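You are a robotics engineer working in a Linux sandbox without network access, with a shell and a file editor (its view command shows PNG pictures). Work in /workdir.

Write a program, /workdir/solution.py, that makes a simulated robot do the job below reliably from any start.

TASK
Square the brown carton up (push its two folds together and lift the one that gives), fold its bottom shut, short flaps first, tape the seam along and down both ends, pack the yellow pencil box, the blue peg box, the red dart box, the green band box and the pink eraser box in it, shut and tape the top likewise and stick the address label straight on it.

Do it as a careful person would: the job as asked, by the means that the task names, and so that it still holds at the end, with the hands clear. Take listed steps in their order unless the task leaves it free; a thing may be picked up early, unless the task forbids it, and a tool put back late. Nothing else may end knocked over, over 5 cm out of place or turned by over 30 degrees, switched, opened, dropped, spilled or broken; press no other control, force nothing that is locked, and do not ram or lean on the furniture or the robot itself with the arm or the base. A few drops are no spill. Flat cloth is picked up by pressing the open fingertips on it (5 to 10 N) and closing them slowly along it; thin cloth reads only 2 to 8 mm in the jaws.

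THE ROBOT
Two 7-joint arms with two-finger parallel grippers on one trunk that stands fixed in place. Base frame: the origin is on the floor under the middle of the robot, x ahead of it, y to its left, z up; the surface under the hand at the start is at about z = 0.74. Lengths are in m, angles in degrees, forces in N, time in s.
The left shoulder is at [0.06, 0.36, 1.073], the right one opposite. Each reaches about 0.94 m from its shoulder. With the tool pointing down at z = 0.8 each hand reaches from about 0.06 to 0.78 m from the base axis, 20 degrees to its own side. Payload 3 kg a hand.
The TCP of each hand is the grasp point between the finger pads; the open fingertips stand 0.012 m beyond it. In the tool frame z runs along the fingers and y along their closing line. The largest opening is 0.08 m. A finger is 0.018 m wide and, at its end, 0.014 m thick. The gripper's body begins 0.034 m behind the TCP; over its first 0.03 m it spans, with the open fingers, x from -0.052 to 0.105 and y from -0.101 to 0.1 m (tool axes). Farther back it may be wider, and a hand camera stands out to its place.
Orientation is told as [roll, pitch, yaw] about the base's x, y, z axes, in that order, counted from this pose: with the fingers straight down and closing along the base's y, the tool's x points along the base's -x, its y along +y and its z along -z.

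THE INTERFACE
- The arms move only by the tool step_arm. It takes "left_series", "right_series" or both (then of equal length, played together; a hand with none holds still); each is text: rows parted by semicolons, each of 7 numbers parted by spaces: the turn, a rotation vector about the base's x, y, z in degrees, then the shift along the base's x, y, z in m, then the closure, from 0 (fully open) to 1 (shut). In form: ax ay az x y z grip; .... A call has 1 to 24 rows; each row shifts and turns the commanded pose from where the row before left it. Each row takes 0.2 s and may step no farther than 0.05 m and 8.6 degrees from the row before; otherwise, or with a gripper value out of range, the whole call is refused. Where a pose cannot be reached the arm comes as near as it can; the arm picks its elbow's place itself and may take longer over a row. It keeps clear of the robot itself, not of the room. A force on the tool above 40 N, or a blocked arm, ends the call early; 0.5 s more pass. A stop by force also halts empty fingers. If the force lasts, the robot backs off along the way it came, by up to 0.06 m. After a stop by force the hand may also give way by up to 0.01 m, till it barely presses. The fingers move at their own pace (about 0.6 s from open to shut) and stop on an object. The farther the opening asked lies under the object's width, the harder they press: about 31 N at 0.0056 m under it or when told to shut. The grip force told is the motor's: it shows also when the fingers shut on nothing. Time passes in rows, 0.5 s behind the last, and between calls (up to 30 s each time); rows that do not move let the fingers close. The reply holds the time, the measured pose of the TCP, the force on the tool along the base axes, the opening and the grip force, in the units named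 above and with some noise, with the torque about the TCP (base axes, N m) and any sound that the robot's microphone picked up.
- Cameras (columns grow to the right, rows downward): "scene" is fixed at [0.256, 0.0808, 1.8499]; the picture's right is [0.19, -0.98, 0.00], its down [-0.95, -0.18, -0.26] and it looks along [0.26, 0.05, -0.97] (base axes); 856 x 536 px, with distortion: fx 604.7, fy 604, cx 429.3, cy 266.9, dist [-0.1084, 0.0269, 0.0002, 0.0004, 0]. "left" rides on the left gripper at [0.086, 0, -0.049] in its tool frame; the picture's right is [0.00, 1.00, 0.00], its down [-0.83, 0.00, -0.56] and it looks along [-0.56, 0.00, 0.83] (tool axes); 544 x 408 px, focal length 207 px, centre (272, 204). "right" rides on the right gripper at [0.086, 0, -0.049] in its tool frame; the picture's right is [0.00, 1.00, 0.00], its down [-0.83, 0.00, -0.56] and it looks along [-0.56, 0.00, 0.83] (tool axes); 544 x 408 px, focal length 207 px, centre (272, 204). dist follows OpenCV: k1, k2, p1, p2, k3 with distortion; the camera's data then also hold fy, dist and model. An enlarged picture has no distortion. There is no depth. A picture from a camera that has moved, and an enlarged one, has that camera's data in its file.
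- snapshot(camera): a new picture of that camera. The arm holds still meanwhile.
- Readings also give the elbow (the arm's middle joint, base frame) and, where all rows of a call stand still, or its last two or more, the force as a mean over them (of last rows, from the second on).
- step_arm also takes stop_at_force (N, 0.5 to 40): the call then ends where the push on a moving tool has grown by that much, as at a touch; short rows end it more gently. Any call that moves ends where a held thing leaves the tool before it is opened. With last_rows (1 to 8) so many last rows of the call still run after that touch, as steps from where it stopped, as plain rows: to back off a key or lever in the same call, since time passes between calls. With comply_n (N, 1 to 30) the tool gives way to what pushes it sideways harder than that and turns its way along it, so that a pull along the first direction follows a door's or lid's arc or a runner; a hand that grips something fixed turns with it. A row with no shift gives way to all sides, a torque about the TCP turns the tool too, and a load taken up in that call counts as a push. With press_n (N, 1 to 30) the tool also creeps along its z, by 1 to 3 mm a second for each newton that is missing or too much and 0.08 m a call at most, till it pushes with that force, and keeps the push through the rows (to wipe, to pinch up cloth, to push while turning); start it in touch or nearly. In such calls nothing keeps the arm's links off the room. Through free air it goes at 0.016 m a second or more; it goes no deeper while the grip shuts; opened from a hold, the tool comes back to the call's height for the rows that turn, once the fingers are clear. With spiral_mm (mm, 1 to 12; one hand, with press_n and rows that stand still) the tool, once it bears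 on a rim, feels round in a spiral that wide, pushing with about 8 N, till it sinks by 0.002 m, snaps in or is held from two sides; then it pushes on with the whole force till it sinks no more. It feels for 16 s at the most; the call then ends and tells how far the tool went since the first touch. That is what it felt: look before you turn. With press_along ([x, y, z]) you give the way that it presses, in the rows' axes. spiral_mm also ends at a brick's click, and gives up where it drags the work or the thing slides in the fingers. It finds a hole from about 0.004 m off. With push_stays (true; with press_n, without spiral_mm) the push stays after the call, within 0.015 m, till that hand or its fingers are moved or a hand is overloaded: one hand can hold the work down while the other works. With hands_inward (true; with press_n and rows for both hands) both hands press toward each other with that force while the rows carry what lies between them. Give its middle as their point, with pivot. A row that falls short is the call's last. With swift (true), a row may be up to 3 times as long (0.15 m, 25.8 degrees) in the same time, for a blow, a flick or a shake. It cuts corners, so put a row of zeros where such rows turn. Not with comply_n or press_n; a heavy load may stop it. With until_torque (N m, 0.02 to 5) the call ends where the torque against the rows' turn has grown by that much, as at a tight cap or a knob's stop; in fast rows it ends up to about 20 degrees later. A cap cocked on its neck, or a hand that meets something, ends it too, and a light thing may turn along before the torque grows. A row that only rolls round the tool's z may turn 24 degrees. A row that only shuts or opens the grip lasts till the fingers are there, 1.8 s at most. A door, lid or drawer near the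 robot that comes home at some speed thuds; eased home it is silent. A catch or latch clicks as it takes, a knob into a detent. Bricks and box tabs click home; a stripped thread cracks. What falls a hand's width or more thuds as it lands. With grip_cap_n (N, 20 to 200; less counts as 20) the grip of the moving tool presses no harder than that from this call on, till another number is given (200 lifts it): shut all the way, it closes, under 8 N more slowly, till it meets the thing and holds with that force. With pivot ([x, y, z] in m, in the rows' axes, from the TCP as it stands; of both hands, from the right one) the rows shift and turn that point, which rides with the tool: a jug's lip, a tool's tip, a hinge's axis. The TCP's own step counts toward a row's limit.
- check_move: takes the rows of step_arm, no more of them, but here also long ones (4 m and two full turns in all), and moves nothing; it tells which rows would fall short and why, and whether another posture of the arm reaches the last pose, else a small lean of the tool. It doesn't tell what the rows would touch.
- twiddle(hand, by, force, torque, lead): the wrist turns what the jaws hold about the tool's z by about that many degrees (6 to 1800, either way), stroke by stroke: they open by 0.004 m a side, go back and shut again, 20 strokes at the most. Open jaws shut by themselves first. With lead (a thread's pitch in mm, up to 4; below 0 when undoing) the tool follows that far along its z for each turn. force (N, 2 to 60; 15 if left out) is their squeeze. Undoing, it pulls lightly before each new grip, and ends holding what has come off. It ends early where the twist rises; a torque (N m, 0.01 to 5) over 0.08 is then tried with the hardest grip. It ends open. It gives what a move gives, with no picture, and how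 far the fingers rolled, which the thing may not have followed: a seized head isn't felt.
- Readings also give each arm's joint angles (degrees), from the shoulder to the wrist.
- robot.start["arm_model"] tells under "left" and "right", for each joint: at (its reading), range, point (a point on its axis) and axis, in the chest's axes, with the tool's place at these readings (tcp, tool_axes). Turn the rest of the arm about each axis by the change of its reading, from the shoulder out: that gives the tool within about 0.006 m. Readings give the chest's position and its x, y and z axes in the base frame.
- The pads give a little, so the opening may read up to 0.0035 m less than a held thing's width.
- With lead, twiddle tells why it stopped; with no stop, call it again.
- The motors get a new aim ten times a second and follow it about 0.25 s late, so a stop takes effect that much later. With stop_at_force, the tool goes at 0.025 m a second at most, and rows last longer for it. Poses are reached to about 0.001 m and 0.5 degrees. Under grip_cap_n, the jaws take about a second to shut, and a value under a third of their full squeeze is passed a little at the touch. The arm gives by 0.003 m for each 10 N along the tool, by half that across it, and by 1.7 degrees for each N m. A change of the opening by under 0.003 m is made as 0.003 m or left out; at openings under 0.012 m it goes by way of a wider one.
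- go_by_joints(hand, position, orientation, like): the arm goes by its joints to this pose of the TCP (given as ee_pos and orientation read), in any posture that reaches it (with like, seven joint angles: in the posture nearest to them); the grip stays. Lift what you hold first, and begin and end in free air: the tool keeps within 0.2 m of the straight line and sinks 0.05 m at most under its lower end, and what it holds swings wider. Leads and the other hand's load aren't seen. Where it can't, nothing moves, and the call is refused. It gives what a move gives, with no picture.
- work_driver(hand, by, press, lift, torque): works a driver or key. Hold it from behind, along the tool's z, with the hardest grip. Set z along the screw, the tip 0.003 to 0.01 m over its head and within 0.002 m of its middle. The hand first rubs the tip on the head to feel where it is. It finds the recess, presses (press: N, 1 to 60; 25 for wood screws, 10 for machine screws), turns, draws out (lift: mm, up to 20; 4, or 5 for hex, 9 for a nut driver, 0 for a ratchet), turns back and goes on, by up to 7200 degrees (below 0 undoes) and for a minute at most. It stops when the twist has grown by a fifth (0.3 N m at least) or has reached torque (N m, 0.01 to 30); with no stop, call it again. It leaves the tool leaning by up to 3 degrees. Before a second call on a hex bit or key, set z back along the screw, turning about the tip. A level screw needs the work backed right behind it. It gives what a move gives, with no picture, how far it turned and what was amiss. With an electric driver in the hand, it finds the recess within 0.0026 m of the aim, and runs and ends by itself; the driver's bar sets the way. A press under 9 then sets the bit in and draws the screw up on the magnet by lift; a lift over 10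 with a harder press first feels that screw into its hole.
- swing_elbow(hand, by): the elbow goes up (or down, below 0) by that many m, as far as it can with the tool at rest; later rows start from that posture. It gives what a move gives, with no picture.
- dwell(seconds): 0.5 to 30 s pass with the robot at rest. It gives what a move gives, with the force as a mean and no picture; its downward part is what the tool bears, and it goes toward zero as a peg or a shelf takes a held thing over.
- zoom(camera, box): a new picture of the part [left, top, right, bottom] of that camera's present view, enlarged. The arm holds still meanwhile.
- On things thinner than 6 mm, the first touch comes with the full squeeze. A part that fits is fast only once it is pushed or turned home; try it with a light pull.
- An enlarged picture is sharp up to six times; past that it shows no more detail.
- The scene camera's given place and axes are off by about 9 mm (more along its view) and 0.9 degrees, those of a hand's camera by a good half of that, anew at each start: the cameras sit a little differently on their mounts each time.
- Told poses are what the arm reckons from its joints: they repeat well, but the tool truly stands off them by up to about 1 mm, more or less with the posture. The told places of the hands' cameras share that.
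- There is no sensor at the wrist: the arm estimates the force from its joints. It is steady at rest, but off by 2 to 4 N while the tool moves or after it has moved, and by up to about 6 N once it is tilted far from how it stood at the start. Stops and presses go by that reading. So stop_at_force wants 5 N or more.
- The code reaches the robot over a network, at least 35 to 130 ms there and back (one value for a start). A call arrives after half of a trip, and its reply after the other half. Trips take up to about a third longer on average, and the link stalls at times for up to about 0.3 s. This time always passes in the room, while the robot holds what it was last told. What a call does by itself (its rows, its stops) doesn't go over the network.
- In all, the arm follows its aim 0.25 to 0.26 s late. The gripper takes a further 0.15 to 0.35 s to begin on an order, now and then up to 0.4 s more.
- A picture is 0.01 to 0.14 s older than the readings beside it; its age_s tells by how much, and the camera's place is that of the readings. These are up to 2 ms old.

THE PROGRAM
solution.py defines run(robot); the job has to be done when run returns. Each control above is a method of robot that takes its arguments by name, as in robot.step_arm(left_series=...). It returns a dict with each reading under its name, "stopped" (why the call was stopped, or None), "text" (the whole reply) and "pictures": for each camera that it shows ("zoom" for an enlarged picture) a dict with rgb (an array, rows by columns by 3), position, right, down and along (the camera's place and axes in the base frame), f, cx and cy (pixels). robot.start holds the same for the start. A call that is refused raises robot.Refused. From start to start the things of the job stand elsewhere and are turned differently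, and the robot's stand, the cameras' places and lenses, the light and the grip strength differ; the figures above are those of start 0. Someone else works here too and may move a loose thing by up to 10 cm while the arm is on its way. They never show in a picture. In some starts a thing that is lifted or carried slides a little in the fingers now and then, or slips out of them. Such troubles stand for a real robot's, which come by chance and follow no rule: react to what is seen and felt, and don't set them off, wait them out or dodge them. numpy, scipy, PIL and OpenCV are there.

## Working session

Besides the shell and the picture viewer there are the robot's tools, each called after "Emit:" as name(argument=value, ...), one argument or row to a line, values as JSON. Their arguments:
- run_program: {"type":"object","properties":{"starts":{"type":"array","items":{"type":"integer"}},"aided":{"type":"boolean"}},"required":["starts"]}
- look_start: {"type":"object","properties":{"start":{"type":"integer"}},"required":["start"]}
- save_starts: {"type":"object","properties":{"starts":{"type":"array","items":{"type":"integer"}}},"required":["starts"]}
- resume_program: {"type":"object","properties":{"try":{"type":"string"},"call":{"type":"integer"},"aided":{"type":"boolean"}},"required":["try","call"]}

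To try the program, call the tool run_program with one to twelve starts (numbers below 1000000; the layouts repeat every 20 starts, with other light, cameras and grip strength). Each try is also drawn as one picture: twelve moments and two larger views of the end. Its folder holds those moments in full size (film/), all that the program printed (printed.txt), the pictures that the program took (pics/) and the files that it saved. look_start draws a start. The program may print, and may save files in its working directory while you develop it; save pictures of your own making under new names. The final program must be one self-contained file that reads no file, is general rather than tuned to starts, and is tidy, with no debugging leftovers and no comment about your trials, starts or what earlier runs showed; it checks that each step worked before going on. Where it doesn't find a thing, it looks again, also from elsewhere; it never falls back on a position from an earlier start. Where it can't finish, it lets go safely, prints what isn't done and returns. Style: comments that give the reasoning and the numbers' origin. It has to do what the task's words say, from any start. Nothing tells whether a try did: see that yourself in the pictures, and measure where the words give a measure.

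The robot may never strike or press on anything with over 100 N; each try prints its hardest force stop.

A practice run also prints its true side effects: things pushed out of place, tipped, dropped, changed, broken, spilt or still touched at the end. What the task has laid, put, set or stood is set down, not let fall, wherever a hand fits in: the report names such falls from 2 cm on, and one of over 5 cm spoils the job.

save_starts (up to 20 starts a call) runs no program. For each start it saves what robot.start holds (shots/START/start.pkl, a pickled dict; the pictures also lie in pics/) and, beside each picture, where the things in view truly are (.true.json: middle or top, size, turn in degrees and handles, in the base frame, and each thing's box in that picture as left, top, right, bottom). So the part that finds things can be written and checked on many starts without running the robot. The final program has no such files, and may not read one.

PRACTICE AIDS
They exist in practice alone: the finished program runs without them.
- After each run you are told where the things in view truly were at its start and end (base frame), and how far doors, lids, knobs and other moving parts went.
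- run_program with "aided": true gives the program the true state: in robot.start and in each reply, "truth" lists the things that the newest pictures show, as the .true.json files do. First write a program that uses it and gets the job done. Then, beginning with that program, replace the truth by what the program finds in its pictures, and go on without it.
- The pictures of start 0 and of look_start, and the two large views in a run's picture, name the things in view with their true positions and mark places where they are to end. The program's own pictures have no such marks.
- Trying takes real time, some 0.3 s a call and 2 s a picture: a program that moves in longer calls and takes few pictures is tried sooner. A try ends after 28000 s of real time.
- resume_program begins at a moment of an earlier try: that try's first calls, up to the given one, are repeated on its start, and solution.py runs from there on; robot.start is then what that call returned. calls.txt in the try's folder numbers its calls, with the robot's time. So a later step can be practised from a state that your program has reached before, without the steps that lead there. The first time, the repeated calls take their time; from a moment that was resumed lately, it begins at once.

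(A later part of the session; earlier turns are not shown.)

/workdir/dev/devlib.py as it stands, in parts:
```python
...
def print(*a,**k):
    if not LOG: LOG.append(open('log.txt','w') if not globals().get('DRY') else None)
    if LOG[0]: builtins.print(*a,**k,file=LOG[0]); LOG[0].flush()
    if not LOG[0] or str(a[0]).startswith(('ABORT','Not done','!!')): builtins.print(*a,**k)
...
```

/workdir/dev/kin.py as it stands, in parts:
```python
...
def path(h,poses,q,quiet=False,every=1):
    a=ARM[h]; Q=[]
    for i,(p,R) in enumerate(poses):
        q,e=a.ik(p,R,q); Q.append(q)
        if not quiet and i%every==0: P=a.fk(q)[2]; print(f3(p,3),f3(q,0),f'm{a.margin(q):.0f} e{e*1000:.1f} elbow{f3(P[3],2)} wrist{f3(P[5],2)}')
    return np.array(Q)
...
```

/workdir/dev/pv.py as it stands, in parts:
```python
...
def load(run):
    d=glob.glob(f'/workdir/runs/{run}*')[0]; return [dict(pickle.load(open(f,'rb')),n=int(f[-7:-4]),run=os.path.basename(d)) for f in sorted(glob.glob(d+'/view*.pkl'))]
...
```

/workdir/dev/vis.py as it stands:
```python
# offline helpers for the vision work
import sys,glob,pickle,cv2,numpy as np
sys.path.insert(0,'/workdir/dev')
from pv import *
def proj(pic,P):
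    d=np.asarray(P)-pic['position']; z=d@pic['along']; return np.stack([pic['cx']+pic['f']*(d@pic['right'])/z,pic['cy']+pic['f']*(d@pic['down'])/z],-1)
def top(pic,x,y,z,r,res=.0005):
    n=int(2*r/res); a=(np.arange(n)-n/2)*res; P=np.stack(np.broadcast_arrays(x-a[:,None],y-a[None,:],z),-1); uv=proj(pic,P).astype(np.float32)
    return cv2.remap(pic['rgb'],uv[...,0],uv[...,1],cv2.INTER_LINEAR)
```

Emit:
run_program(
  starts=[11,13,10,2,6,0],
  aided=true,
)

```text
start 11: the program ran to its end; ended at 218 s after 145 calls; force stops 0; side effects: kit carton back bottom is still touched; kit carton front bottom is still touched; kit gun is still touched; picture: runs/073_start11/film.png
truly, at the start (base frame, m): brown carton middle [0.445, 0.065, 0.742], turned -50.0 degrees; yellow pencil box middle [0.645, 0.355, 0.754], turned -102.0 degrees; brown carton inside top [0.415, 0.039, 0.813], turned -50.0 degrees; blue peg box middle [0.562, 0.376, 0.76], turned -102.0 degrees; red dart box middle [0.479, 0.391, 0.755], turned -102.0 degrees; green band box middle [0.588, 0.256, 0.761], turned -102.0 degrees; pink eraser box middle [0.49, 0.277, 0.757], turned -102.0 degrees; address label middle [0.484, -0.485, 0.815], turned -77.0 degrees; brown carton back wall middle [0.536, -0.042, 0.751], turned to 178.0 degrees (shut 90.0, open 0.0); brown carton back bottom flap middle [0.474, -0.094, 0.751], turned to 0.0 degrees (shut 90.0, open 0.0); brown carton back top flap middle [0.598, 0.011, 0.751], turned to 0.0 degrees (shut 90.0, open 0.0); red tape gun middle [0.493, -0.31, 0.769], turned -1.0 degrees; brown carton front bottom flap middle [0.384, 0.012, 0.742], turned to 0.0 degrees (shut 90.0, open 0.0); carton leaflet middle [0.831,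 0.004, 0.873], turned -90.0 degrees; brown carton left wall middle [0.426, 0.088, 0.748], turned to 2.0 degrees (shut 90.0, open 0.0); grey stock tray middle [0.552, 0.327, 0.746], turned -102.0 degrees
truly, at the end (base frame, m): brown carton middle [0.497, 0.134, 0.856], turned 179.0 degrees; yellow pencil box middle [0.645, 0.355, 0.754], turned -102.0 degrees; brown carton inside top [0.495, 0.062, 0.896], turned 179.0 degrees; blue peg box middle [0.562, 0.376, 0.76], turned -102.0 degrees; red dart box middle [0.479, 0.391, 0.755], turned -102.0 degrees; green band box middle [0.588, 0.256, 0.761], turned -102.0 degrees; pink eraser box middle [0.49, 0.277, 0.757], turned -102.0 degrees; address label middle [0.484, -0.485, 0.815], turned -77.0 degrees; brown carton right bottom flap middle [0.428, 0.064, 0.898], turned to 90.0 degrees (shut 90.0, open 0.0); brown carton right wall middle [0.393, 0.065, 0.856], turned to 89.6 degrees (shut 90.0, open 0.0); red tape gun middle [0.687, 0.072, 1.032], turned 102.0 degrees; brown carton back bottom flap middle [0.493, 0.026, 0.902], turned to 90.3 degrees (shut 90.0, open 0.0); brown carton front bottom flap middle [0.496, 0.098, 0.902], turned to 90.3 degrees (shut 90.0, open 0.0); brown carton back wall middle [0.492, -0.01, 0.856], turned to 90.4 degrees (shut 90.0, open 0.0); brown carton right top flap middle [0.393, 0.065, 0.779], turned to 0.6 degrees (shut 90.0, open 0.0); brown carton left bottom flap middle [0.561, 0.061, 0.898], turned to 90.0 degrees (shut 90.0, open 0.0)
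truly, parts that move: brown carton back wall turns from 90 (shut) to 0 (open) degrees: 178 at the start, 45 to 178 on the way, 90.4 at the end; brown carton back bottom flap turns from 90 (shut) to 0 (open) degrees: 0 at the start, -0.7 to 90.3 on the way, 90.3 at the end; brown carton back top flap turns from 90 (shut) to 0 (open) degrees: 0 at the start, -0.1 to 1.2 on the way, 0.4 at the end; brown carton front bottom flap turns from 90 (shut) to 0 (open) degrees: 0 at the start, -1.2 to 90.3 on the way, 90.3 at the end; brown carton left wall turns from 90 (shut) to 0 (open) degrees: 2 at the start, 2 to 135 on the way, 89.6 at the end; brown carton left bottom flap turns from 90 (shut) to 0 (open) degrees: 0 at the start, 0 to 109.2 on the way, 90 at the end; brown carton left top flap turns from 90 (shut) to 0 (open) degrees: 0 at the start, 0 to 0 on the way, 0 at the end; brown carton front top flap turns from 90 (shut) to 0 (open) degrees: 0 at the start, 0 to 2.6 on the way, 1.3 at the end
ABORT the tape does not take hold on the far end

start 13: the program ran to its end; ended at 51 s after 45 calls; force stops 0; side effects: none; picture: runs/073_start13/film.png
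truly, at the start (base frame, m): brown carton middle [0.528, 0.043, 0.742], turned -107.0 degrees; yellow pencil box middle [0.638, 0.315, 0.754], turned -155.0 degrees; brown carton inside top [0.49, 0.054, 0.813], turned -107.0 degrees; blue peg box middle [0.605, 0.394, 0.76], turned -155.0 degrees; red dart box middle [0.566, 0.469, 0.755], turned -155.0 degrees; green band box middle [0.525, 0.3, 0.761], turned -155.0 degrees; pink eraser box middle [0.482, 0.391, 0.757], turned -155.0 degrees; address label middle [0.537, -0.5, 0.815], turned -92.0 degrees; grey stock tray middle [0.56, 0.372, 0.746], turned -155.0 degrees; brown carton back top flap middle [0.566, -0.114, 0.751], turned to 0.0 degrees (shut 90.0, open 0.0); brown carton back wall middle [0.488, -0.091, 0.751], turned to 178.0 degrees (shut 90.0, open 0.0); brown carton left bottom flap middle [0.463, 0.094, 0.748], turned to 0.0 degrees (shut 90.0, open 0.0); brown carton back bottom flap middle [0.41, -0.068, 0.751], turned to 0.0 degrees (shut 90.0, open 0.0); red tape gun middle [0.564, -0.296, 0.769], turned -8.0 degrees; brown carton front bottom flap middle [0.45, 0.066, 0.742], turned to 0.0 degrees (shut 90.0, open 0.0); brown carton front top flap middle [0.606, 0.02, 0.742], turned to 0.0 degrees (shut 90.0, open 0.0)
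truly, at the end (base frame, m): brown carton middle [0.511, 0.068, 0.742], turned -92.0 degrees; yellow pencil box middle [0.638, 0.315, 0.754], turned -155.0 degrees; brown carton inside top [0.471, 0.069, 0.813], turned -92.0 degrees; blue peg box middle [0.605, 0.394, 0.76], turned -155.0 degrees; red dart box middle [0.566, 0.469, 0.755], turned -155.0 degrees; green band box middle [0.525, 0.3, 0.761], turned -155.0 degrees; pink eraser box middle [0.482, 0.391, 0.757], turned -155.0 degrees; address label middle [0.537, -0.5, 0.815], turned -92.0 degrees; brown carton back wall middle [0.505, -0.072, 0.751], turned to 178.0 degrees (shut 90.0, open 0.0); brown carton left wall middle [0.512, 0.098, 0.748], turned to 2.0 degrees (shut 90.0, open 0.0); brown carton right wall middle [0.504, -0.102, 0.744], turned to 2.0 degrees (shut 90.0, open 0.0); brown carton back top flap middle [0.587, -0.075, 0.751], turned to 0.0 degrees (shut 90.0, open 0.0); brown carton back bottom flap middle [0.424, -0.069, 0.751], turned to 0.0 degrees (shut 90.0, open 0.0); brown carton front top flap middle [0.592, 0.065, 0.742], turned to 0.1 degrees (shut 90.0, open 0.0); brown carton front bottom flap middle [0.43, 0.071, 0.742], turned to 0.1 degrees (shut 90.0, open 0.0); brown carton left top flap middle [0.59, 0.095, 0.748], turned to 0.0 degrees (shut 90.0, open 0.0)
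truly, parts that move: brown carton back top flap turns from 90 (shut) to 0 (open) degrees: 0 at the start, 0 to 0 on the way, 0 at the end; brown carton back wall turns from 90 (shut) to 0 (open) degrees: 178 at the start, 178 to 178 on the way, 178 at the end; brown carton left bottom flap turns from 90 (shut) to 0 (open) degrees: 0 at the start, 0 to 0 on the way, 0 at the end; brown carton back bottom flap turns from 90 (shut) to 0 (open) degrees: 0 at the start, 0 to 0 on the way, 0 at the end; brown carton front bottom flap turns from 90 (shut) to 0 (open) degrees: 0 at the start, 0 to 0.1 on the way, 0.1 at the end; brown carton front top flap turns from 90 (shut) to 0 (open) degrees: 0 at the start, 0 to 0.1 on the way, 0.1 at the end; brown carton left wall turns from 90 (shut) to 0 (open) degrees: 2 at the start, 2 to 2 on the way, 2 at the end; brown carton left top flap turns from 90 (shut) to 0 (open) degrees: 0 at the start, 0 to 0 on the way, 0 at the end
ABORT the flat carton does not slide into place

start 10: the program ran to its end; ended at 368 s after 224 calls; force stops 0; side effects: none; picture: runs/073_start10/film.png
truly, at the start (base frame, m): brown carton middle [0.442, 0.122, 0.742], turned -98.0 degrees; yellow pencil box middle [0.606, 0.3, 0.754], turned 178.0 degrees; brown carton inside top [0.403, 0.128, 0.813], turned -98.0 degrees; blue peg box middle [0.612, 0.385, 0.76], turned 178.0 degrees; red dart box middle [0.612, 0.47, 0.755], turned 178.0 degrees; green band box middle [0.498, 0.34, 0.761], turned 178.0 degrees; pink eraser box middle [0.502, 0.439, 0.757], turned 178.0 degrees; address label middle [0.403, -0.458, 0.815], turned -105.0 degrees; carton leaflet middle [0.728, -0.013, 0.873], turned -88.0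 degrees; brown carton back top flap middle [0.502, -0.028, 0.751], turned to 0.0 degrees (shut 90.0, open 0.0); brown carton right top flap middle [0.494, -0.057, 0.744], turned to -0.0 degrees (shut 90.0, open 0.0); brown carton front top flap middle [0.523, 0.11, 0.742], turned to 0.0 degrees (shut 90.0, open 0.0); brown carton left top flap middle [0.523, 0.141, 0.748], turned to 0.0 degrees (shut 90.0, open 0.0); grey stock tray middle [0.562, 0.387, 0.746], turned 178.0 degrees; brown carton back wall middle [0.422, -0.016, 0.751], turned to 178.0 degrees (shut 90.0, open 0.0); brown carton right wall middle [0.418, -0.046, 0.744], turned to 2.0 degrees (shut 90.0, open 0.0)
truly, at the end (base frame, m): brown carton middle [0.444, 0.121, 0.787], turned -3.0 degrees; yellow pencil box middle [0.486, 0.048, 0.757], turned 86.0 degrees; brown carton inside top [0.44, 0.05, 0.748], turned -3.0 degrees; blue peg box middle [0.438, 0.05, 0.76], turned 87.0 degrees; red dart box middle [0.612, 0.483, 0.755], turned 178.0 degrees; green band box middle [0.498, 0.353, 0.761], turned 178.0 degrees; pink eraser box middle [0.502, 0.452, 0.757], turned 178.0 degrees; address label middle [0.403, -0.458, 0.815], turned -105.0 degrees; grey stock tray middle [0.562, 0.401, 0.746], turned 178.0 degrees; label feeder middle [0.428, -0.465, 0.777], turned -105.0 degrees; red tape gun middle [0.439, -0.261, 0.769], turned 6.0 degrees; brown carton front top flap middle [0.444, 0.12, 0.869], turned to 1.4 degrees (shut 90.0, open 0.0); orange t-shirt middle [0.744, -0.494, 0.776], its own corners (two of the hem, then the upper outer ends) [[0.748, -0.573, 0.745], [0.74, -0.501, 0.745], [0.842, -0.445, 0.745], [0.667, -0.549, 0.745]], the middle of its top edge [0.767, -0.41, 0.749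], 20% lying open; brown carton right top flap middle [0.541, 0.044, 0.865], turned to 0.7 degrees (shut 90.0, open 0.0); white washing tub middle [0.753, -0.497, 0.78], turned 0.0 degrees
truly, parts that move: brown carton back top flap turns from 90 (shut) to 0 (open) degrees: 0 at the start, -0.1 to 1 on the way, -0 at the end; brown carton right top flap turns from 90 (shut) to 0 (open) degrees: -0 at the start, -0 to 0.8 on the way, 0.7 at the end; brown carton front top flap turns from 90 (shut) to 0 (open) degrees: 0 at the start, 0 to 2.7 on the way, 1.4 at the end; brown carton left top flap turns from 90 (shut) to 0 (open) degrees: 0 at the start, 0 to 0.4 on the way, 0.4 at the end; brown carton back wall turns from 90 (shut) to 0 (open) degrees: 178 at the start, 45 to 178 on the way, 90.4 at the end; brown carton right wall turns from 90 (shut) to 0 (open) degrees: 2 at the start, 2 to 135 on the way, 89.6 at the end; brown carton right bottom flap turns from 90 (shut) to 0 (open) degrees: -0 at the start, -0 to 107.9 on the way, 89.9 at the end; brown carton back bottom flap turns from 90 (shut) to 0 (open) degrees: 0 at the start, -0.4 to 90.3 on the way, 90.1 at the end
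ABORT the left arm finds no clear way to [0.61 0.48 0.84]

start 2: the program ran to its end; ended at 529 s after 330 calls; force stops 1, the hardest at 40 N; side effects: kit carton back top is still touched; kit carton front top is still touched; kit gun is still touched; picture: runs/073_start2/film.png
truly, at the start (base frame, m): brown carton middle [0.567, 0.186, 0.742], turned -102.0 degrees; yellow pencil box middle [0.821, 0.501, 0.754], turned -101.0 degrees; brown carton inside top [0.528, 0.194, 0.813], turned -102.0 degrees; blue peg box middle [0.738, 0.52, 0.76], turned -101.0 degrees; red dart box middle [0.655, 0.534, 0.755], turned -101.0 degrees; green band box middle [0.766, 0.4, 0.761], turned -101.0 degrees; pink eraser box middle [0.668, 0.42, 0.757], turned -101.0 degrees; address label middle [0.625, -0.361, 0.815], turned -89.0 degrees; brown carton back bottom flap middle [0.459, 0.065, 0.751], turned to 0.0 degrees (shut 90.0, open 0.0); brown carton back wall middle [0.539, 0.049, 0.751], turned to 178.0 degrees (shut 90.0, open 0.0); brown carton front bottom flap middle [0.487, 0.202, 0.742], turned to 0.0 degrees (shut 90.0, open 0.0); brown carton back top flap middle [0.619, 0.032, 0.751], turned to 0.0 degrees (shut 90.0, open 0.0); brown carton left bottom flap middle [0.497, 0.231, 0.748], turned to 0.0 degrees (shut 90.0, open 0.0); brown carton left wall middle [0.573, 0.215, 0.748], turned to 2.0 degrees (shut 90.0, open 0.0); red tape gun middle [0.589, -0.155, 0.769], turned 2.0 degrees; grey stock tray middle [0.729, 0.471, 0.746], turned -101.0 degrees
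truly, at the end (base frame, m): brown carton middle [0.518, 0.124, 0.787], turned -1.0 degrees; yellow pencil box middle [0.562, 0.051, 0.757], turned -91.0 degrees; brown carton inside top [0.517, 0.052, 0.748], turned -1.0 degrees; blue peg box middle [0.515, 0.053, 0.759], turned -91.0 degrees; red dart box middle [0.467, 0.054, 0.758], turned -91.0 degrees; green band box middle [0.56, 0.052, 0.784], turned -91.0 degrees; pink eraser box middle [0.468, 0.053, 0.782], turned -91.0 degrees; brown carton left top flap middle [0.451, 0.054, 0.829], turned to 89.6 degrees (shut 90.0, open 0.0); brown carton left wall middle [0.415, 0.054, 0.787], turned to 89.5 degrees (shut 90.0, open 0.0); red tape gun middle [0.587, -0.18, 0.769], turned 3.0 degrees; brown carton back top flap middle [0.517, 0.016, 0.834], turned to 88.7 degrees (shut 90.0, open 0.0); brown carton front top flap middle [0.518, 0.088, 0.834], turned to 88.5 degrees (shut 90.0, open 0.0); brown carton left bottom flap middle [0.451, 0.054, 0.745], turned to 89.7 degrees (shut 90.0, open 0.0); brown carton back wall middle [0.516, -0.02, 0.787], turned to 90.5 degrees (shut 90.0, open 0.0); brown carton back bottom flap middle [0.517, 0.016, 0.742], turned to 90.0 degrees (shut 90.0, open 0.0); brown carton front bottom flap middle [0.518, 0.088, 0.742], turned to 90.0 degrees (shut 90.0, open 0.0)
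truly, parts that move: brown carton back bottom flap turns from 90 (shut) to 0 (open) degrees: 0 at the start, -1.5 to 90.3 on the way, 90 at the end; brown carton back wall turns from 90 (shut) to 0 (open) degrees: 178 at the start, 45 to 178 on the way, 90.5 at the end; brown carton front bottom flap turns from 90 (shut) to 0 (open) degrees: 0 at the start, -1.2 to 90.3 on the way, 90 at the end; brown carton back top flap turns from 90 (shut) to 0 (open) degrees: 0 at the start, -0.4 to 90 on the way, 88.7 at the end; brown carton left bottom flap turns from 90 (shut) to 0 (open) degrees: 0 at the start, 0 to 109.9 on the way, 89.7 at the end; brown carton left wall turns from 90 (shut) to 0 (open) degrees: 2 at the start, 2 to 135 on the way, 89.5 at the end; brown carton right wall turns from 90 (shut) to 0 (open) degrees: 2 at the start, 2 to 89.9 on the way, 89.5 at the end; brown carton right top flap turns from 90 (shut) to 0 (open) degrees: -0 at the start, -0 to 109.1 on the way, 89.7 at the end
ABORT the arm was stopped: stopped in row 4 (right hand): the force on the tool passed its limit at 40 N (the readings are from after the stop); the commanded pose is now the measured one

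start 6: the program ran to its end; ended at 590 s after 377 calls; force stops 1, the hardest at 41 N; side effects: kit carton front top is still touched; kit gun is still touched; picture: runs/073_start6/film.png
truly, at the start (base frame, m): brown carton middle [0.529, -0.012, 0.742], turned -63.0 degrees; yellow pencil box middle [0.559, 0.437, 0.754], turned -2.0 degrees; brown carton inside top [0.493, -0.03, 0.813], turned -63.0 degrees; blue peg box middle [0.553, 0.352, 0.76], turned -2.0 degrees; red dart box middle [0.553, 0.267, 0.755], turned -2.0 degrees; green band box middle [0.667, 0.398, 0.761], turned -2.0 degrees; pink eraser box middle [0.663, 0.298, 0.757], turned -2.0 degrees; address label middle [0.553, -0.514, 0.815], turned -75.0 degrees; grey stock tray middle [0.603, 0.35, 0.746], turned -2.0 degrees; brown carton back bottom flap middle [0.519, -0.173, 0.751], turned to 0.0 degrees (shut 90.0, open 0.0); brown carton back wall middle [0.592, -0.137, 0.751], turned to 178.0 degrees (shut 90.0, open 0.0); brown carton front bottom flap middle [0.456, -0.049, 0.742], turned to 0.0 degrees (shut 90.0, open 0.0); brown carton left bottom flap middle [0.446, -0.02, 0.748], turned to 0.0 degrees (shut 90.0, open 0.0); brown carton left wall middle [0.515, 0.015, 0.748], turned to 2.0 degrees (shut 90.0, open 0.0); brown carton back top flap middle [0.665, -0.1, 0.751], turned to 0.0 degrees (shut 90.0, open 0.0); red tape gun middle [0.558, -0.328, 0.769], turned 8.0 degrees
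truly, at the end (base frame, m): brown carton middle [0.565, 0.118, 0.787], turned -4.0 degrees; yellow pencil box middle [0.606, 0.044, 0.757], turned -94.0 degrees; brown carton inside top [0.56, 0.047, 0.748], turned -4.0 degrees; blue peg box middle [0.556, 0.047, 0.76], turned -94.0 degrees; red dart box middle [0.512, 0.05, 0.758], turned -95.0 degrees; green band box middle [0.604, 0.044, 0.784], turned -95.0 degrees; pink eraser box middle [0.513, 0.05, 0.782], turned -94.0 degrees; address label middle [0.553, -0.514, 0.815], turned -75.0 degrees; brown carton right top flap middle [0.627, 0.042, 0.829], turned to 90.0 degrees (shut 90.0, open 0.0); brown carton front top flap middle [0.563, 0.083, 0.833], turned to 90.3 degrees (shut 90.0, open 0.0); brown carton back top flap middle [0.558, 0.011, 0.833], turned to 90.2 degrees (shut 90.0, open 0.0); red tape gun middle [0.368, 0.065, 0.952], turned -4.0 degrees; brown carton right wall middle [0.662, 0.039, 0.787], turned to 89.7 degrees (shut 90.0, open 0.0); brown carton left top flap middle [0.495, 0.052, 0.829], turned to 90.0 degrees (shut 90.0, open 0.0); brown carton back wall middle [0.556, -0.025, 0.787], turned to 90.3 degrees (shut 90.0, open 0.0); brown carton front bottom flap middle [0.563, 0.083, 0.742], turned to 90.0 degrees (shut 90.0, open 0.0)
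truly, parts that move: brown carton back bottom flap turns from 90 (shut) to 0 (open) degrees: 0 at the start, -0.7 to 90.3 on the way, 90.1 at the end; brown carton back wall turns from 90 (shut) to 0 (open) degrees: 178 at the start, 45 to 178 on the way, 90.3 at the end; brown carton front bottom flap turns from 90 (shut) to 0 (open) degrees: 0 at the start, -1.2 to 90.3 on the way, 90 at the end; brown carton left bottom flap turns from 90 (shut) to 0 (open) degrees: 0 at the start, 0 to 109 on the way, 89.7 at the end; brown carton left wall turns from 90 (shut) to 0 (open) degrees: 2 at the start, 2 to 135 on the way, 89.7 at the end; brown carton back top flap turns from 90 (shut) to 0 (open) degrees: 0 at the start, -0.3 to 90.3 on the way, 90.2 at the end; brown carton left top flap turns from 90 (shut) to 0 (open) degrees: 0 at the start, 0 to 108.7 on the way, 90 at the end; brown carton front top flap turns from 90 (shut) to 0 (open) degrees: 0 at the start, 0 to 90.3 on the way, 90.3 at the end
ABORT the arm was stopped: stopped in row 1 (right hand): the force on the tool passed its limit at 41 N (the readings are from after the stop); the commanded pose is now the measured one

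start 0: the program ran to its end; ended at 546 s after 332 calls; force stops 1, the hardest at 40 N; side effects: kit carton back top is still touched; kit carton front top is still touched; picture: runs/073_start0/film.png
truly, at the start (base frame, m): brown carton middle [0.496, 0.184, 0.742], turned -113.0 degrees; yellow pencil box middle [0.42, 0.548, 0.754], turned 28.0 degrees; brown carton inside top [0.459, 0.199, 0.813], turned -113.0 degrees; blue peg box middle [0.457, 0.472, 0.76], turned 28.0 degrees; red dart box middle [0.5, 0.398, 0.755], turned 28.0 degrees; green band box middle [0.532, 0.569, 0.761], turned 28.0 degrees; pink eraser box middle [0.58, 0.481, 0.757], turned 28.0 degrees; address label middle [0.494, -0.353, 0.815], turned -66.0 degrees; brown carton front top flap middle [0.571, 0.152, 0.742], turned to 0.0 degrees (shut 90.0, open 0.0); brown carton left top flap middle [0.579, 0.182, 0.748], turned to 0.0 degrees (shut 90.0, open 0.0); brown carton back top flap middle [0.517, 0.023, 0.751], turned to 0.0 degrees (shut 90.0, open 0.0); brown carton left wall middle [0.507, 0.212, 0.748], turned to 2.0 degrees (shut 90.0, open 0.0); brown carton back wall middle [0.442, 0.055, 0.751], turned to 178.0 degrees (shut 90.0, open 0.0); grey stock tray middle [0.501, 0.495, 0.746], turned 28.0 degrees; brown carton left bottom flap middle [0.436, 0.242, 0.748], turned to 0.0 degrees (shut 90.0, open 0.0); brown carton front bottom flap middle [0.421, 0.215, 0.742], turned to 0.0 degrees (shut 90.0, open 0.0)
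truly, at the end (base frame, m): brown carton middle [0.462, 0.119, 0.787], turned -5.0 degrees; yellow pencil box middle [0.503, 0.046, 0.757], turned -95.0 degrees; brown carton inside top [0.457, 0.048, 0.748], turned -5.0 degrees; blue peg box middle [0.454, 0.049, 0.759], turned -95.0 degrees; red dart box middle [0.407, 0.053, 0.758], turned -94.0 degrees; green band box middle [0.505, 0.044, 0.784], turned -94.0 degrees; pink eraser box middle [0.408, 0.053, 0.782], turned -94.0 degrees; address label middle [0.494, -0.353, 0.815], turned -66.0 degrees; brown carton left top flap middle [0.391, 0.053, 0.829], turned to 89.6 degrees (shut 90.0, open 0.0); brown carton left wall middle [0.355, 0.056, 0.787], turned to 89.7 degrees (shut 90.0, open 0.0); red tape gun middle [0.491, -0.189, 0.769], turned -6.0 degrees; brown carton back top flap middle [0.454, 0.012, 0.834], turned to 88.9 degrees (shut 90.0, open 0.0); brown carton front top flap middle [0.46, 0.084, 0.834], turned to 88.7 degrees (shut 90.0, open 0.0); brown carton left bottom flap middle [0.391, 0.053, 0.745], turned to 89.7 degrees (shut 90.0, open 0.0); brown carton back wall middle [0.452, -0.024, 0.787], turned to 90.3 degrees (shut 90.0, open 0.0); brown carton back bottom flap middle [0.454, 0.012, 0.742], turned to 90.0 degrees (shut 90.0, open 0.0)
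truly, parts that move: brown carton front top flap turns from 90 (shut) to 0 (open) degrees: 0 at the start, 0 to 90 on the way, 88.7 at the end; brown carton left top flap turns from 90 (shut) to 0 (open) degrees: 0 at the start, 0 to 108.1 on the way, 89.6 at the end; brown carton back top flap turns from 90 (shut) to 0 (open) degrees: 0 at the start, -0.9 to 90.1 on the way, 88.9 at the end; brown carton left wall turns from 90 (shut) to 0 (open) degrees: 2 at the start, 2 to 135 on the way, 89.7 at the end; brown carton back wall turns from 90 (shut) to 0 (open) degrees: 178 at the start, 45 to 178 on the way, 90.3 at the end; brown carton left bottom flap turns from 90 (shut) to 0 (open) degrees: 0 at the start, 0 to 108.3 on the way, 89.7 at the end; brown carton front bottom flap turns from 90 (shut) to 0 (open) degrees: 0 at the start, -1.3 to 90.3 on the way, 90 at the end; brown carton back bottom flap turns from 90 (shut) to 0 (open) degrees: 0 at the start, -0.4 to 90.3 on the way, 90 at the end
ABORT the arm was stopped: stopped in row 4 (right hand): the force on the tool passed its limit at 40 N (the readings are from after the stop); the commanded pose is now the measured one
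```

```bash
cd /workdir; f(){ grep -v '!way' runs/073_start$1/log.txt | cut -c1-175 | tail -$2; }; echo == 11; f 11 24; echo == 13; f 13 16; echo == 10; f 10 14
```

```text
== 11
[shut] |L (422,63,917) e(0.2,-1.3,4.3) F(-0.7,1.3,10.2) w0.0
## 4 tape the bottom t=156
   carton (0.495,0.062) d(0,1) yaw -2.1 skew 0.3 (90,90,90,90)  
   gun shift 0.015
[gun] |R (451,-312,768) e(-0.1,0.2,-0.2) F(0.2,-1.4,0.2) w22.0
  !plan right tape (1.88,17.21,3.03,7.82,0.18) (0.4,1.0,0.0,1.0,1.0) (-32,50,75,98,74,40,59) -> (-42,54,82,120,89,35,38)
[(96.0, -0.126, -0.039)] |R (673,56,1041) e(-0.3,-0.1,0.2) F(1.6,-1.6,-2.2) w22.0
      M (-0.03)[(96.0, -0.109, -0.039)] |R (658,56,1041) e(0.8,-0.6,0.1) F(4.9,-3.0,-2.6) w22.0
      M (0.61)[(96.0, -0.1067, -0.039)] |R (655,56,1042) e(0.9,-1.2,0.7) F(5.0,-2.3,-3.5) w22.0
      M (0.52)[(96.0, -0.1035, -0.039)] |R (652,56,1042) e(0.9,-0.6,0.8) F(5.0,-2.5,-4.1) w22.4
      M (0.61)[(96.0, -0.1012, -0.039)] |R (651,56,1042) e(1.7,-1.4,0.8) F(4.9,-2.1,-3.7) w22.4
      M (0.56)[(96.0, -0.0984, -0.004)] |R (647,56,1077) e(0.6,-0.8,1.2) F(3.3,-2.6,-1.5) w22.7
      M (0.47)[(96.0, -0.126, -0.004)] |R (674,55,1076) e(-0.2,-0.7,0.4) F(1.1,-2.4,-3.5) w22.0
      M (0.02)[(96.0, -0.126, -0.039)] |R (673,56,1041) e(-0.6,-0.5,0.2) F(0.7,-2.7,-3.3) w22.0
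      M (0.17)[(96.0, -0.109, -0.039)] |R (657,56,1042) e(0.7,-0.4,0.5) F(4.2,-2.3,-4.3) w22.0
      M (0.65)[(96.0, -0.105, -0.039)] |R (654,56,1042) e(0.9,-0.6,0.5) F(6.2,-2.9,-4.5) w22.0
      M (0.58)[(96.0, -0.101, -0.039)] |R (650,56,1042) e(0.8,-0.8,0.8) F(5.5,-1.3,-4.5) w22.7
      M (0.85)[(96.0, -0.097, -0.039)] |R (646,56,1042) e(1.5,-0.9,0.7) F(5.3,-2.4,-3.6) w22.7
      M (0.75)[(96.0, -0.093, -0.004)] |R (642,56,1076) e(1.6,-1.4,0.3) F(4.7,-3.3,-3.3) w23.4
      M (0.65)[(96.0, -0.126, -0.004)] |R (673,56,1076) e(-0.3,-0.4,-0.3) F(1.6,-2.6,-4.3) w22.0
      M (0.09)ABORT the tape does not take hold on the far end
[] |L (421,63,917) e(-0.7,-1.1,4.0) F(-2.2,-0.7,9.5) w0.0 |R (673,56,1076) e(-0.3,-0.4,-0.3) F(1.6,-2.6,-4.3) w22.0
   q (34,-1,5,149,-18,23,54) (27,32,-7,100,114,81,52)
    {} [[0.497, 0.134, 0.856], 179.0, 90]
== 13
## 0 look round t=2
  wall 0.548 leaflet 0.7110339806694084
## 1 square the carton t=22
[drag] |L (508,-24,764) e(0.3,-0.5,2.9) F(-2.8,1.3,7.1) w79.9
[dragged] |L (510,-2,764) e(1.4,-1.4,2.8) F(-0.2,-1.0,5.4) w79.9
[drag] |L (507,-6,764) e(0.6,-0.8,2.8) F(-0.8,0.3,6.0) w79.9
[dragged] |L (509,-1,764) e(0.8,-0.9,2.9) F(1.0,-1.1,6.1) w79.7
[drag] |L (505,-3,764) e(0.5,-0.8,2.7) F(-1.8,1.3,5.9) w79.9
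[dragged] |L (509,-2,764) e(0.9,-1.2,2.7) F(0.8,0.6,5.1) w79.9
[drag] |L (507,-2,764) e(0.3,-0.1,3.1) F(-2.8,3.8,7.5) w79.9
[dragged] |L (509,-2,764) e(0.7,-1.4,2.7) F(-0.6,-0.1,5.0) w79.7
ABORT the flat carton does not slide into place
[] |L (508,0,841) e(-0.1,0.8,-0.2) F(-0.5,0.7,0.9) w79.9 |R (450,-420,1080) e(-0.2,0.2,-0.1) F(1.1,0.6,-0.4) w79.9
   q (38,25,1,122,-0,33,39) (-11,-27,2,145,1,63,17)
    {'back wall': 178.0} [[0.511, 0.068, 0.742], -92.0, 0]
== 10
[let go] |L (485,47,873) e(-0.1,-0.0,-0.1) F(-1.7,0.4,-0.8) w52.4 thud
   carton (0.440,0.049) d(0,0) yaw -3.2 skew -0.4 (0,1,-0,1)  
## 7 pack the blue peg box t=337
   0.0 0.0 0.0
[blue peg box] |L (612,398,771) e(0.2,0.5,0.8) F(-1.4,-0.7,0.9) w42.6
[let go] |L (437,50,873) e(-0.5,0.3,-0.0) F(-0.7,0.1,-2.0) w50.6 thud
   carton (0.440,0.049) d(-0,0) yaw -3.1 skew -0.3 (0,1,-0,1)  
## 8 pack the red dart box t=361
   -12.0 0.0 0.0
  !plan left pack (2.50,0.30,2.16,8.00,11.43) (0.7,0.0,0.3,0.7,1.0) (-4,24,-8,124,6,32,-31) -> (-4,24,-8,124,6,32,-31)
ABORT the left arm finds no clear way to [0.61 0.48 0.84]
[] |L (614,476,905) e(0.1,0.0,-0.4) F(-0.3,-1.5,-1.6) w79.6 |R (450,-420,1080) e(-0.2,0.0,0.0) F(-0.1,-1.8,0.2) w55.9
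   q (-12,17,-1,121,6,44,53) (-11,-27,2,145,1,62,17)
    {} [[0.444, 0.121, 0.787], -3.0, 90]
```

```bash
cd /workdir; f(){ grep -v '!way' runs/073_start$1/log.txt | cut -c1-175 | tail -$2; }; echo == 2; f 2 9; echo == 6; f 6 22; echo == 0; f 0 8
```

```text
== 2
[90] |L (444,58,852) e(0.9,-0.6,1.8) F(-1.9,0.4,4.3) w0.0
   carton (0.517,0.052) d(0,-2) yaw -1.1 skew -0.7 (87,87,45,46)  
[shut] |L (444,52,848) e(0.2,-2.0,3.5) F(1.1,-4.6,7.7) w0.0
## 12 tape the top t=519
   carton (0.517,0.052) d(-1,-0) yaw -1.1 skew -0.4 (90,90,90,90)  
ABORT the arm was stopped: stopped in row 4 (right hand): the force on the tool passed its limit at 40 N (the readings are from after the stop); the commanded pose is now the 
[] |L (444,52,850) e(0.2,-1.9,5.1) F(0.4,-1.9,3.9) w0.0 |R (548,-174,799) e(0.0,0.0,0.0) F(0.0,1.1,-0.1) w56.2
   q (40,13,-3,144,-25,15,60) (-10,30,29,126,-21,37,32)
    {} [[0.518, 0.124, 0.787], -1.0, 90]
== 6
[gun] |R (518,-344,768) e(-0.4,-0.0,0.2) F(0.1,0.6,0.4) w22.0
  !plan right tape (1.58,18.20,2.37,8.21,0.18) (0.4,1.0,0.4,1.0,1.0) (-30,55,70,96,75,42,53) -> (-39,60,74,117,88,37,33)
[(96.0, -0.126, -0.039)] |R (702,33,972) e(-0.3,0.0,-0.2) F(-1.7,-1.4,-0.3) w22.0
      M (0.22)[(96.0, -0.109, -0.039)] |R (687,34,973) e(1.6,-0.9,0.6) F(2.9,-1.4,-0.6) w22.0 rip
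      M (0.86)[(96.0, -0.1068, -0.039)] |R (685,34,973) e(1.8,-1.2,0.4) F(5.4,-1.9,-0.7) w22.0
      M (1.17)[(96.0, -0.1068, -0.004)] |R (685,34,1008) e(1.8,-1.2,0.4) F(3.3,-2.5,-2.6) w22.0 rip
      M (0.98)[(100.0, -0.088, 0.013)] |R (676,36,1022) e(-0.6,0.4,0.9) F(0.9,-0.8,2.7) w22.0 rip
      M (-0.05)[(100.0, -0.088, 0.013)] |R (676,36,1021) e(-0.0,0.5,2.1) F(1.7,-1.1,6.6) w22.0
      M (-0.19)[(100.0, 0.0, 0.013)] |R (588,43,1021) e(-0.7,0.2,2.1) F(1.8,-1.9,6.7) w22.0 rip rip
      M (-0.12)[(55.0, 0.06, 0.012)] |R (390,60,1015) e(-0.2,-0.2,1.1) F(-0.4,-1.1,3.8) w22.0 rip rip rip
      M (0.34)[(25.0, 0.1, 0.013)] |R (277,70,955) e(-0.7,0.4,-0.2) F(-0.2,-2.2,0.7) w22.0 rip
      M (0.14)[(22.0, 0.112, -0.015)] |R (255,75,924) e(-5.8,3.5,3.9) F(-15.8,-1.3,13.6) w23.2 rip
      M (1.46)[(22.0, 0.112, -0.036)] |R (255,74,902) e(-5.7,3.3,3.3) F(-16.0,-0.5,13.5) w25.5
      M (1.55)[(48.0, 0.117, -0.036)] |R (307,71,963) e(-6.7,4.2,7.6) F(-20.4,-1.6,22.3) w27.0
      M (1.33)[(48.0, 0.115, -0.036)] |R (309,70,963) e(-6.5,4.1,7.6) F(-18.9,-1.8,21.6) w27.0
      M (1.34)[(50.0, 0.114, -0.036)] |R (316,70,967) e(-6.0,4.3,8.4) F(-18.0,-1.1,23.9) w27.0
      M (1.40)[(52.0, 0.113, -0.036)] |R (321,70,972) e(-8.0,4.9,9.8) F(-21.8,-2.4,29.4) w27.0
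      M (1.39)[(54.0, 0.112, -0.036)] |R (328,70,975) e(-7.1,5.1,10.6) F(-22.6,-1.7,31.4) w27.0
      M (1.34)ABORT the arm was stopped: stopped in row 1 (right hand): the force on the tool passed its limit at 41 N (the readings are from after the stop); the commanded po
[] |L (605,57,850) e(2.4,1.1,2.4) F(2.1,0.4,2.8) w0.0 |R (332,69,976) e(0.0,0.0,0.0) F(-1.7,-1.1,-1.9) w22.8
   q (18,36,5,101,31,58,-140) (28,9,12,153,129,84,-24)
    {} [[0.565, 0.118, 0.787], -4.0, 90]
== 0
   carton (0.457,0.048) d(-0,-3) yaw -4.2 skew -0.3 (86,86,46,46)  
[shut] |L (384,52,848) e(0.5,-1.2,3.2) F(-2.0,-1.1,9.4) w0.0
## 12 tape the top t=534
   carton (0.457,0.048) d(-0,0) yaw -4.7 skew -0.7 (90,90,90,90)  
ABORT the arm was stopped: stopped in row 4 (right hand): the force on the tool passed its limit at 40 N (the readings are from after the stop); the commanded pose is now the 
[] |L (384,52,850) e(0.7,-1.3,4.9) F(-1.7,-0.2,5.5) w0.0 |R (449,-170,799) e(0.0,0.0,0.0) F(-0.2,0.2,-2.5) w56.4
   q (36,8,5,151,-34,14,70) (-1,18,23,144,-8,26,35)
    {} [[0.462, 0.119, 0.787], -5.0, 90]
```

```bash
cd /workdir; for k in 10 2 6 0; do echo == $k; awk '/^## 4/{p=1} /^## 5/{p=0} p' runs/073_start$k/log.txt | grep -v '!way\|!plan' | tr -d '\n' | sed 's/\[(/\n[(/g; s/|R ([0-9,-]*)//g; s/\.0,/,/g; s/  */ /g' | cut -c1-130; echo; done; python3 - <<'E'
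import sys; sys.path.insert(0,'/workdir/dev')
from vis import *
for v in load('073_start13')[6:]: print(v['n'],v['answer'],{k:(t['centre'],t.get('yaw'),t.get('axis')) for k,t in v['truth'].items() if k in('brown carton','back wall')})
for k in (2,0,10,6,11):
    print(k,[(v['n'],v['truth']['red tape gun']['centre'][:2],v['truth']['red tape gun']['yaw']) if 'red tape gun' in v['truth'] else v['n'] for v in load(f'073_start{k}' if k!=1 else '') if 'red tape gun' in v['truth'] or v.get('kind')=='gun'])
E
```

```text
== 10
## 4 tape the bottom t=162 carton (0.468,0.064) d(0,0) yaw 2.5 skew 0.4 (90,90,90,90) [gun] e(-0.5,0.2,0.1) F(-0.9,-1.3,1.5) w21.8
[(96, -0.126, -0.039)] e(-0,0.1,0.1) F(-2.9,2.3,-3.9) w21.8 M (-0.04)
[(96, -0.109, -0.039)] e(1.3,-0.5,0.6) F(1.9,3.8,-3.1) w21.8 rip M (0.56)
[(96, -0.1063, -0.039)] e(1.9,-0.2,1.3) F(3.2,3.9,-2.6) w22.0 M (0.87)
[(96, -0.1063, -0.004)] e(1.3,-0.6,0.3) F(2.6,3.6,-4.4) w22.0 rip M (0.73)
[(100, -0.088, 0.013)] e(0,0.7,1.1) F(-2.2,2.8,3.4) w21.8 rip M (-0.52)
[(100, 0, 0.013)] e(-0.6,1.1,1.4) F(-2,4.5,1.5) w21.8 rip rip
[(55, 0.06, 0.012)] e(-1,2.3,1.2) F(-2.1,2.3,1.6) w21.8 rip rip rip M (0.31)
[(25, 0.1, 0.013)] e(-1.3,2.1,0.8) F(-1.5,2.9,-1.9) w21.8 rip rip M (0.07)
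[(22, 0.112, -0.015)] e(-3.2,2,0.4) F(-7.4,2.7,-2.9) w21.8 rip M (-0.64)
[(22, 0.112, -0.036)] e(-3.4,1.7,0.3) F(-7,2.5,-3.5) w21.8 rip M (-0.66)
[(48, 0.117, -0.036)] e(-1.6,1.5,0.9) F(-3.1,3.3,-3.9) w21.8 rip M (-0.26)
[(48, 0.115, -0.036)] e(-1.8,1.2,0.4) F(-2.8,3,-3.8) w21.8 M (-0.25)
[(50, 0.114, -0.036)] e(-2.6,1.4,0.5) F(-5.2,3.3,-4.2) w21.8 snap M (-0.44)
[(60, 0.14, 0.07)] e(-1.6,1.5,0.3) F(-2.3,3,-3.4) w21.8 M (-0.21) carton (0.468,0.062) d(1,-1) yaw 3.8 skew 0.3 (90,90,90,90) {} [

== 2
## 4 tape the bottom t=159 carton (0.522,0.064) d(-0,1) yaw -4.9 skew 0.3 (90,90,90,90) [gun] e(-0.4,-0.1,0.2) F(1.6,-1,0.1) w22.0
[(96, -0.126, -0.039)] e(-0.2,-0.5,0.1) F(-1.3,0.3,-7.1) w22.0 M (-0.11)
[(96, -0.109, -0.039)] e(1.4,-0.6,0.8) F(3.6,0.1,-6.5) w22.0 rip M (0.57)
[(96, -0.1071, -0.039)] e(1.4,-0.6,1.0) F(4.6,-0.6,-6.0) w22.0 M (0.77)
[(96, -0.1071, -0.004)] e(1.1,-1.3,0.7) F(4.4,-2.5,-5.4) w22.0 rip M (0.75)
[(100, -0.088, 0.013)] e(-0.2,-0.3,1.4) F(1.4,-1.8,-3.2) w22.0 rip M (-0.15)
[(100, -0.088, 0.013)] e(0,-0.2,2.3) F(1.9,-1.9,-0.2) w22.0 M (-0.24)
[(100, 0, 0.013)] e(-0.7,0.7,1.8) F(-0.2,-0.7,1.8) w22.0 rip rip M (-0.39)
[(55, 0.06, 0.012)] e(-0.3,0,1.9) F(1.2,-1.1,-1.8) w22.0 rip rip rip M (0.25)
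[(25, 0.1, 0.013)] e(-0.1,1.1,0.5) F(2.4,-0.9,-4.1) w22.0 rip rip M (-0.13)
[(22, 0.112, -0.015)] e(-4.6,3.4,5.5) F(-11.1,0.4,7.0) w22.7 M (0.95)
[(22, 0.112, -0.036)] e(-4.2,3.1,4.2) F(-11.7,1.3,4.7) w25.6 M (1.10)
[(48, 0.117, -0.036)] e(-5.6,3.9,8.5) F(-14.9,-0.4,14.2) w27.0 M (0.86)
[(48, 0.115, -0.036)] e(-6.3,4,8.6) F(-15.8,-0.8,14.5) w27.0 M (0.81)
[(50, 0.114, -0.036)] e(-4.7,3.7,9.3) F(-13.7,0.6,17.6) w27.0 M (1.07)
[(52, 0.113, -0.036)] e(-6.3,4.4,10.7) F(-17.2,-0.3,20.5) w27.0 M (0.91)
[(54, 0.112, -0.036)] e(-5.6,4.6,11.2) F(-15.2,-0.9,23.1) w27.0 M (1.17)
[(56, 0.111, -0.036)] e(-7.4,4.7,13.3) F(-19.4,-0.4,27.5) w27.0 M (1.12)
[(60, 0.14, 0.07)] e(-0.2,-0.2,0.6) F(1.3,-0.8,-7.4) w22.0 snap carton (0.558,0.062) d(36,-2) yaw -3.0 skew 0.2 (90,90,90,90) {} 

== 6
## 4 tape the bottom t=156 carton (0.511,0.070) d(-0,0) yaw -2.8 skew 0.7 (90,90,90,90) gun shift 0.005 gun shift 0.005[gun] e(-0.
[(96, -0.126, -0.039)] e(0.1,-0.1,-0.6) F(-1.7,-2.5,-0.3) w22.0 M (0.16)
[(96, -0.109, -0.039)] e(1.1,-0.7,0.6) F(3.8,-0.6,-0.6) w22.0 rip M (0.96)
[(96, -0.109, -0.004)] e(1.5,-0.6,0.5) F(2.7,-0.6,-3.0) w22.0 rip M (0.85)
[(100, -0.088, 0.013)] e(-0.1,0.3,0.7) F(-0.7,-1.1,4.9) w22.0 rip M (-0.23)
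[(100, 0, 0.013)] e(-0.3,0.1,0.9) F(0.6,-1.9,6.0) w22.0 rip rip M (-0.32)
[(55, 0.06, 0.012)] e(-1.4,1.1,1.4) F(-1.1,-1.5,4.3) w22.0 rip rip rip M (0.21)
[(25, 0.1, 0.013)] e(-1,0.1,0.8) F(-1.6,-1,0.3) w22.0 rip rip M (0.35)
[(22, 0.112, -0.015)] e(-3.2,0.7,0.0) F(-6.2,-1.6,-0.5) w22.0 rip M (-0.48)
[(22, 0.112, -0.036)] e(-2.8,0.9,0.5) F(-5.4,-1.4,-0.4) w22.0 rip M (-0.50)
[(48, 0.117, -0.036)] e(-1.6,-0.1,0.4) F(-3.2,-1.1,-2.9) w22.0 M (-0.09)
[(48, 0.115, -0.036)] e(-1.6,0.3,0.6) F(-3.5,-0.9,-2.4) w22.0 M (-0.01)
[(50, 0.114, -0.036)] e(-2.5,0.2,0.7) F(-5.1,-1.8,-2.0) w22.0 snap M (-0.39)
[(60, 0.14, 0.07)] e(-1.5,0.1,0.7) F(-2.7,-1.7,-2.4) w22.0 carton (0.512,0.068) d(1,-2) yaw -1.7 skew 0.2 (90,90,90,90) {} [[0.515

== 0
## 4 tape the bottom t=179 carton (0.464,0.063) d(0,1) yaw 2.6 skew 0.3 (90,90,90,90) [gun] e(-0,-0.3,-0.1) F(-0.3,0.6,-0.7) w21.8
[(96, -0.126, -0.039)] e(-0.4,0.1,-0.4) F(-2.6,-3.3,-10.0) w21.8 M (0.04)
[(96, -0.109, -0.039)] e(0.9,-0.1,0.4) F(2,-3.7,-11.9) w21.8 M (0.68)
[(96, -0.1068, -0.039)] e(1.5,-0.6,0.6) F(3.9,-4,-11.1) w22.1 rip M (0.78)
[(96, -0.1056, -0.039)] e(1.8,-0.6,0.7) F(4.3,-3.6,-10.6) w22.1 M (0.83)
[(96, -0.1056, -0.004)] e(1.5,-0.9,0.6) F(3.4,-2.5,-10.5) w22.1 rip M (0.91)
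[(100, -0.088, 0.013)] e(0,-0.5,0.8) F(-3.2,-1.8,-5.5) w21.8 rip M (-0.13)
[(100, 0, 0.013)] e(-0,-0.5,0.8) F(-3,-3.4,-6.6) w21.8 rip rip
[(55, 0.06, 0.012)] e(-1.2,-1.1,1.4) F(-4,-2,-5.2) w21.8 rip rip rip M (0.18)
[(25, 0.1, 0.013)] e(-1.1,-1.1,1.1) F(-3.4,-2.6,-7.1) w21.8 rip rip M (0.02)
[(22, 0.112, -0.015)] e(-3.1,-0.9,0.2) F(-7.5,-3.2,-10.4) w21.8 rip M (-0.69)
[(22, 0.112, -0.036)] e(-3.5,-1,1.0) F(-5.8,-1.7,-10.2) w21.8 rip M (-0.54)
[(48, 0.117, -0.036)] e(-1.7,-0.7,0.7) F(-3.6,-3.8,-11.5) w21.8 M (-0.28)
[(48, 0.115, -0.036)] e(-1.6,-0.6,1.0) F(-3.2,-3.1,-11.2) w21.8 M (-0.22)
[(50, 0.114, -0.036)] e(-2.2,-0.6,0.8) F(-7.4,-3.6,-10.3) w21.8 snap M (-0.64)
[(60, 0.14, 0.07)] e(-1,-0.8,0.2) F(-3.6,-3.6,-12.3) w21.8 carton (0.465,0.062) d(1,-1) yaw 4.0 skew 0.4 (90,90,90,90) {} [[0.461,

7 (array([ 0.50824239, -0.02399071,  0.748     ]), array([ 0.28917702,  0.95727564, -0.        ])) {'back wall': ([0.488, -0.091, 0.751], None, [-0.96, 0.29, 0.0])}
8 (array([ 0.50648638, -0.00478991,  0.748     ]), array([ 0.14980538,  0.9887155 , -0.        ])) {'back wall': ([0.496, -0.074, 0.751], None, [-0.99, 0.15, 0.0])}
9 (array([ 0.50503491, -0.0023544 ,  0.748     ]), array([ 0.10049871,  0.99493719, -0.        ])) {'back wall': ([0.498, -0.072, 0.751], None, [-0.99, 0.1, 0.0])}
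10 (array([ 0.50658217, -0.00222293,  0.748     ]), array([ 0.07974522,  0.99681528, -0.        ])) {'back wall': ([0.501, -0.072, 0.751], None, [-1.0, 0.08, 0.0])}
2 [(1, [0.589, -0.155], 2.0), (2, [0.589, -0.155], 2.0), (3, [0.589, -0.155], 2.0), (7, [0.589, -0.155], 2.0), (8, [0.589, -0.155], 2.0), (13, [0.589, -0.155], 2.0), (14, [0.589, -0.155], 2.0), (16, [0.589, -0.155], 2.0), (17, [0.587, -0.155], 2.0), (18, [0.587, -0.155], 2.0), (19, [0.587, -0.155], 2.0), (22, [0.587, -0.18], 3.0), (24, [0.587, -0.18], 3.0), (26, [0.587, -0.18], 3.0), (28, [0.587, -0.18], 3.0), (30, [0.587, -0.18], 3.0), (34, [0.587, -0.18], 3.0), (35, [0.587, -0.18], 3.0), 37]
0 [(1, [0.492, -0.157], -6.0), (2, [0.492, -0.157], -6.0), (3, [0.492, -0.157], -6.0), (15, [0.492, -0.157], -6.0), (16, [0.492, -0.157], -6.0), 18, (19, [0.493, -0.158], -6.0), (20, [0.493, -0.158], -6.0), (21, [0.493, -0.158], -6.0), (24, [0.491, -0.19], -6.0), (26, [0.491, -0.19], -6.0), (28, [0.491, -0.19], -6.0), (30, [0.491, -0.19], -6.0), (32, [0.491, -0.19], -6.0), (36, [0.491, -0.19], -6.0), (37, [0.491, -0.19], -6.0), 39]
10 [(1, [0.438, -0.26], 6.0), (2, [0.438, -0.26], 6.0), (3, [0.438, -0.26], 6.0), (4, [0.438, -0.26], 6.0), 16, (17, [0.439, -0.261], 6.0), (18, [0.439, -0.261], 6.0), (19, [0.439, -0.261], 6.0), (22, [0.439, -0.261], 6.0), (24, [0.439, -0.261], 6.0), (26, [0.439, -0.261], 6.0)]
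6 [(1, [0.558, -0.328], 8.0), (2, [0.558, -0.328], 8.0), (4, [0.558, -0.328], 8.0), (5, [0.558, -0.328], 8.0), (6, [0.558, -0.328], 8.0), (16, [0.558, -0.328], 8.0), (17, [0.557, -0.324], 8.0), (18, [0.557, -0.32], 8.0), (19, [0.557, -0.321], 8.0), (20, [0.557, -0.321], 8.0), (21, [0.557, -0.321], 8.0), (24, [0.557, -0.321], 8.0), (26, [0.557, -0.321], 8.0), (30, [0.557, -0.321], 8.0), (32, [0.557, -0.321], 8.0), (36, [0.557, -0.321], 8.0), (37, [0.557, -0.321], 8.0), 39]
11 [(1, [0.493, -0.31], -1.0), (2, [0.493, -0.31], -1.0), (3, [0.493, -0.31], -1.0), (4, [0.493, -0.31], -1.0), (6, [0.493, -0.31], -1.0), (16, [0.493, -0.31], -1.0), (17, [0.493, -0.295], -1.0)]
```

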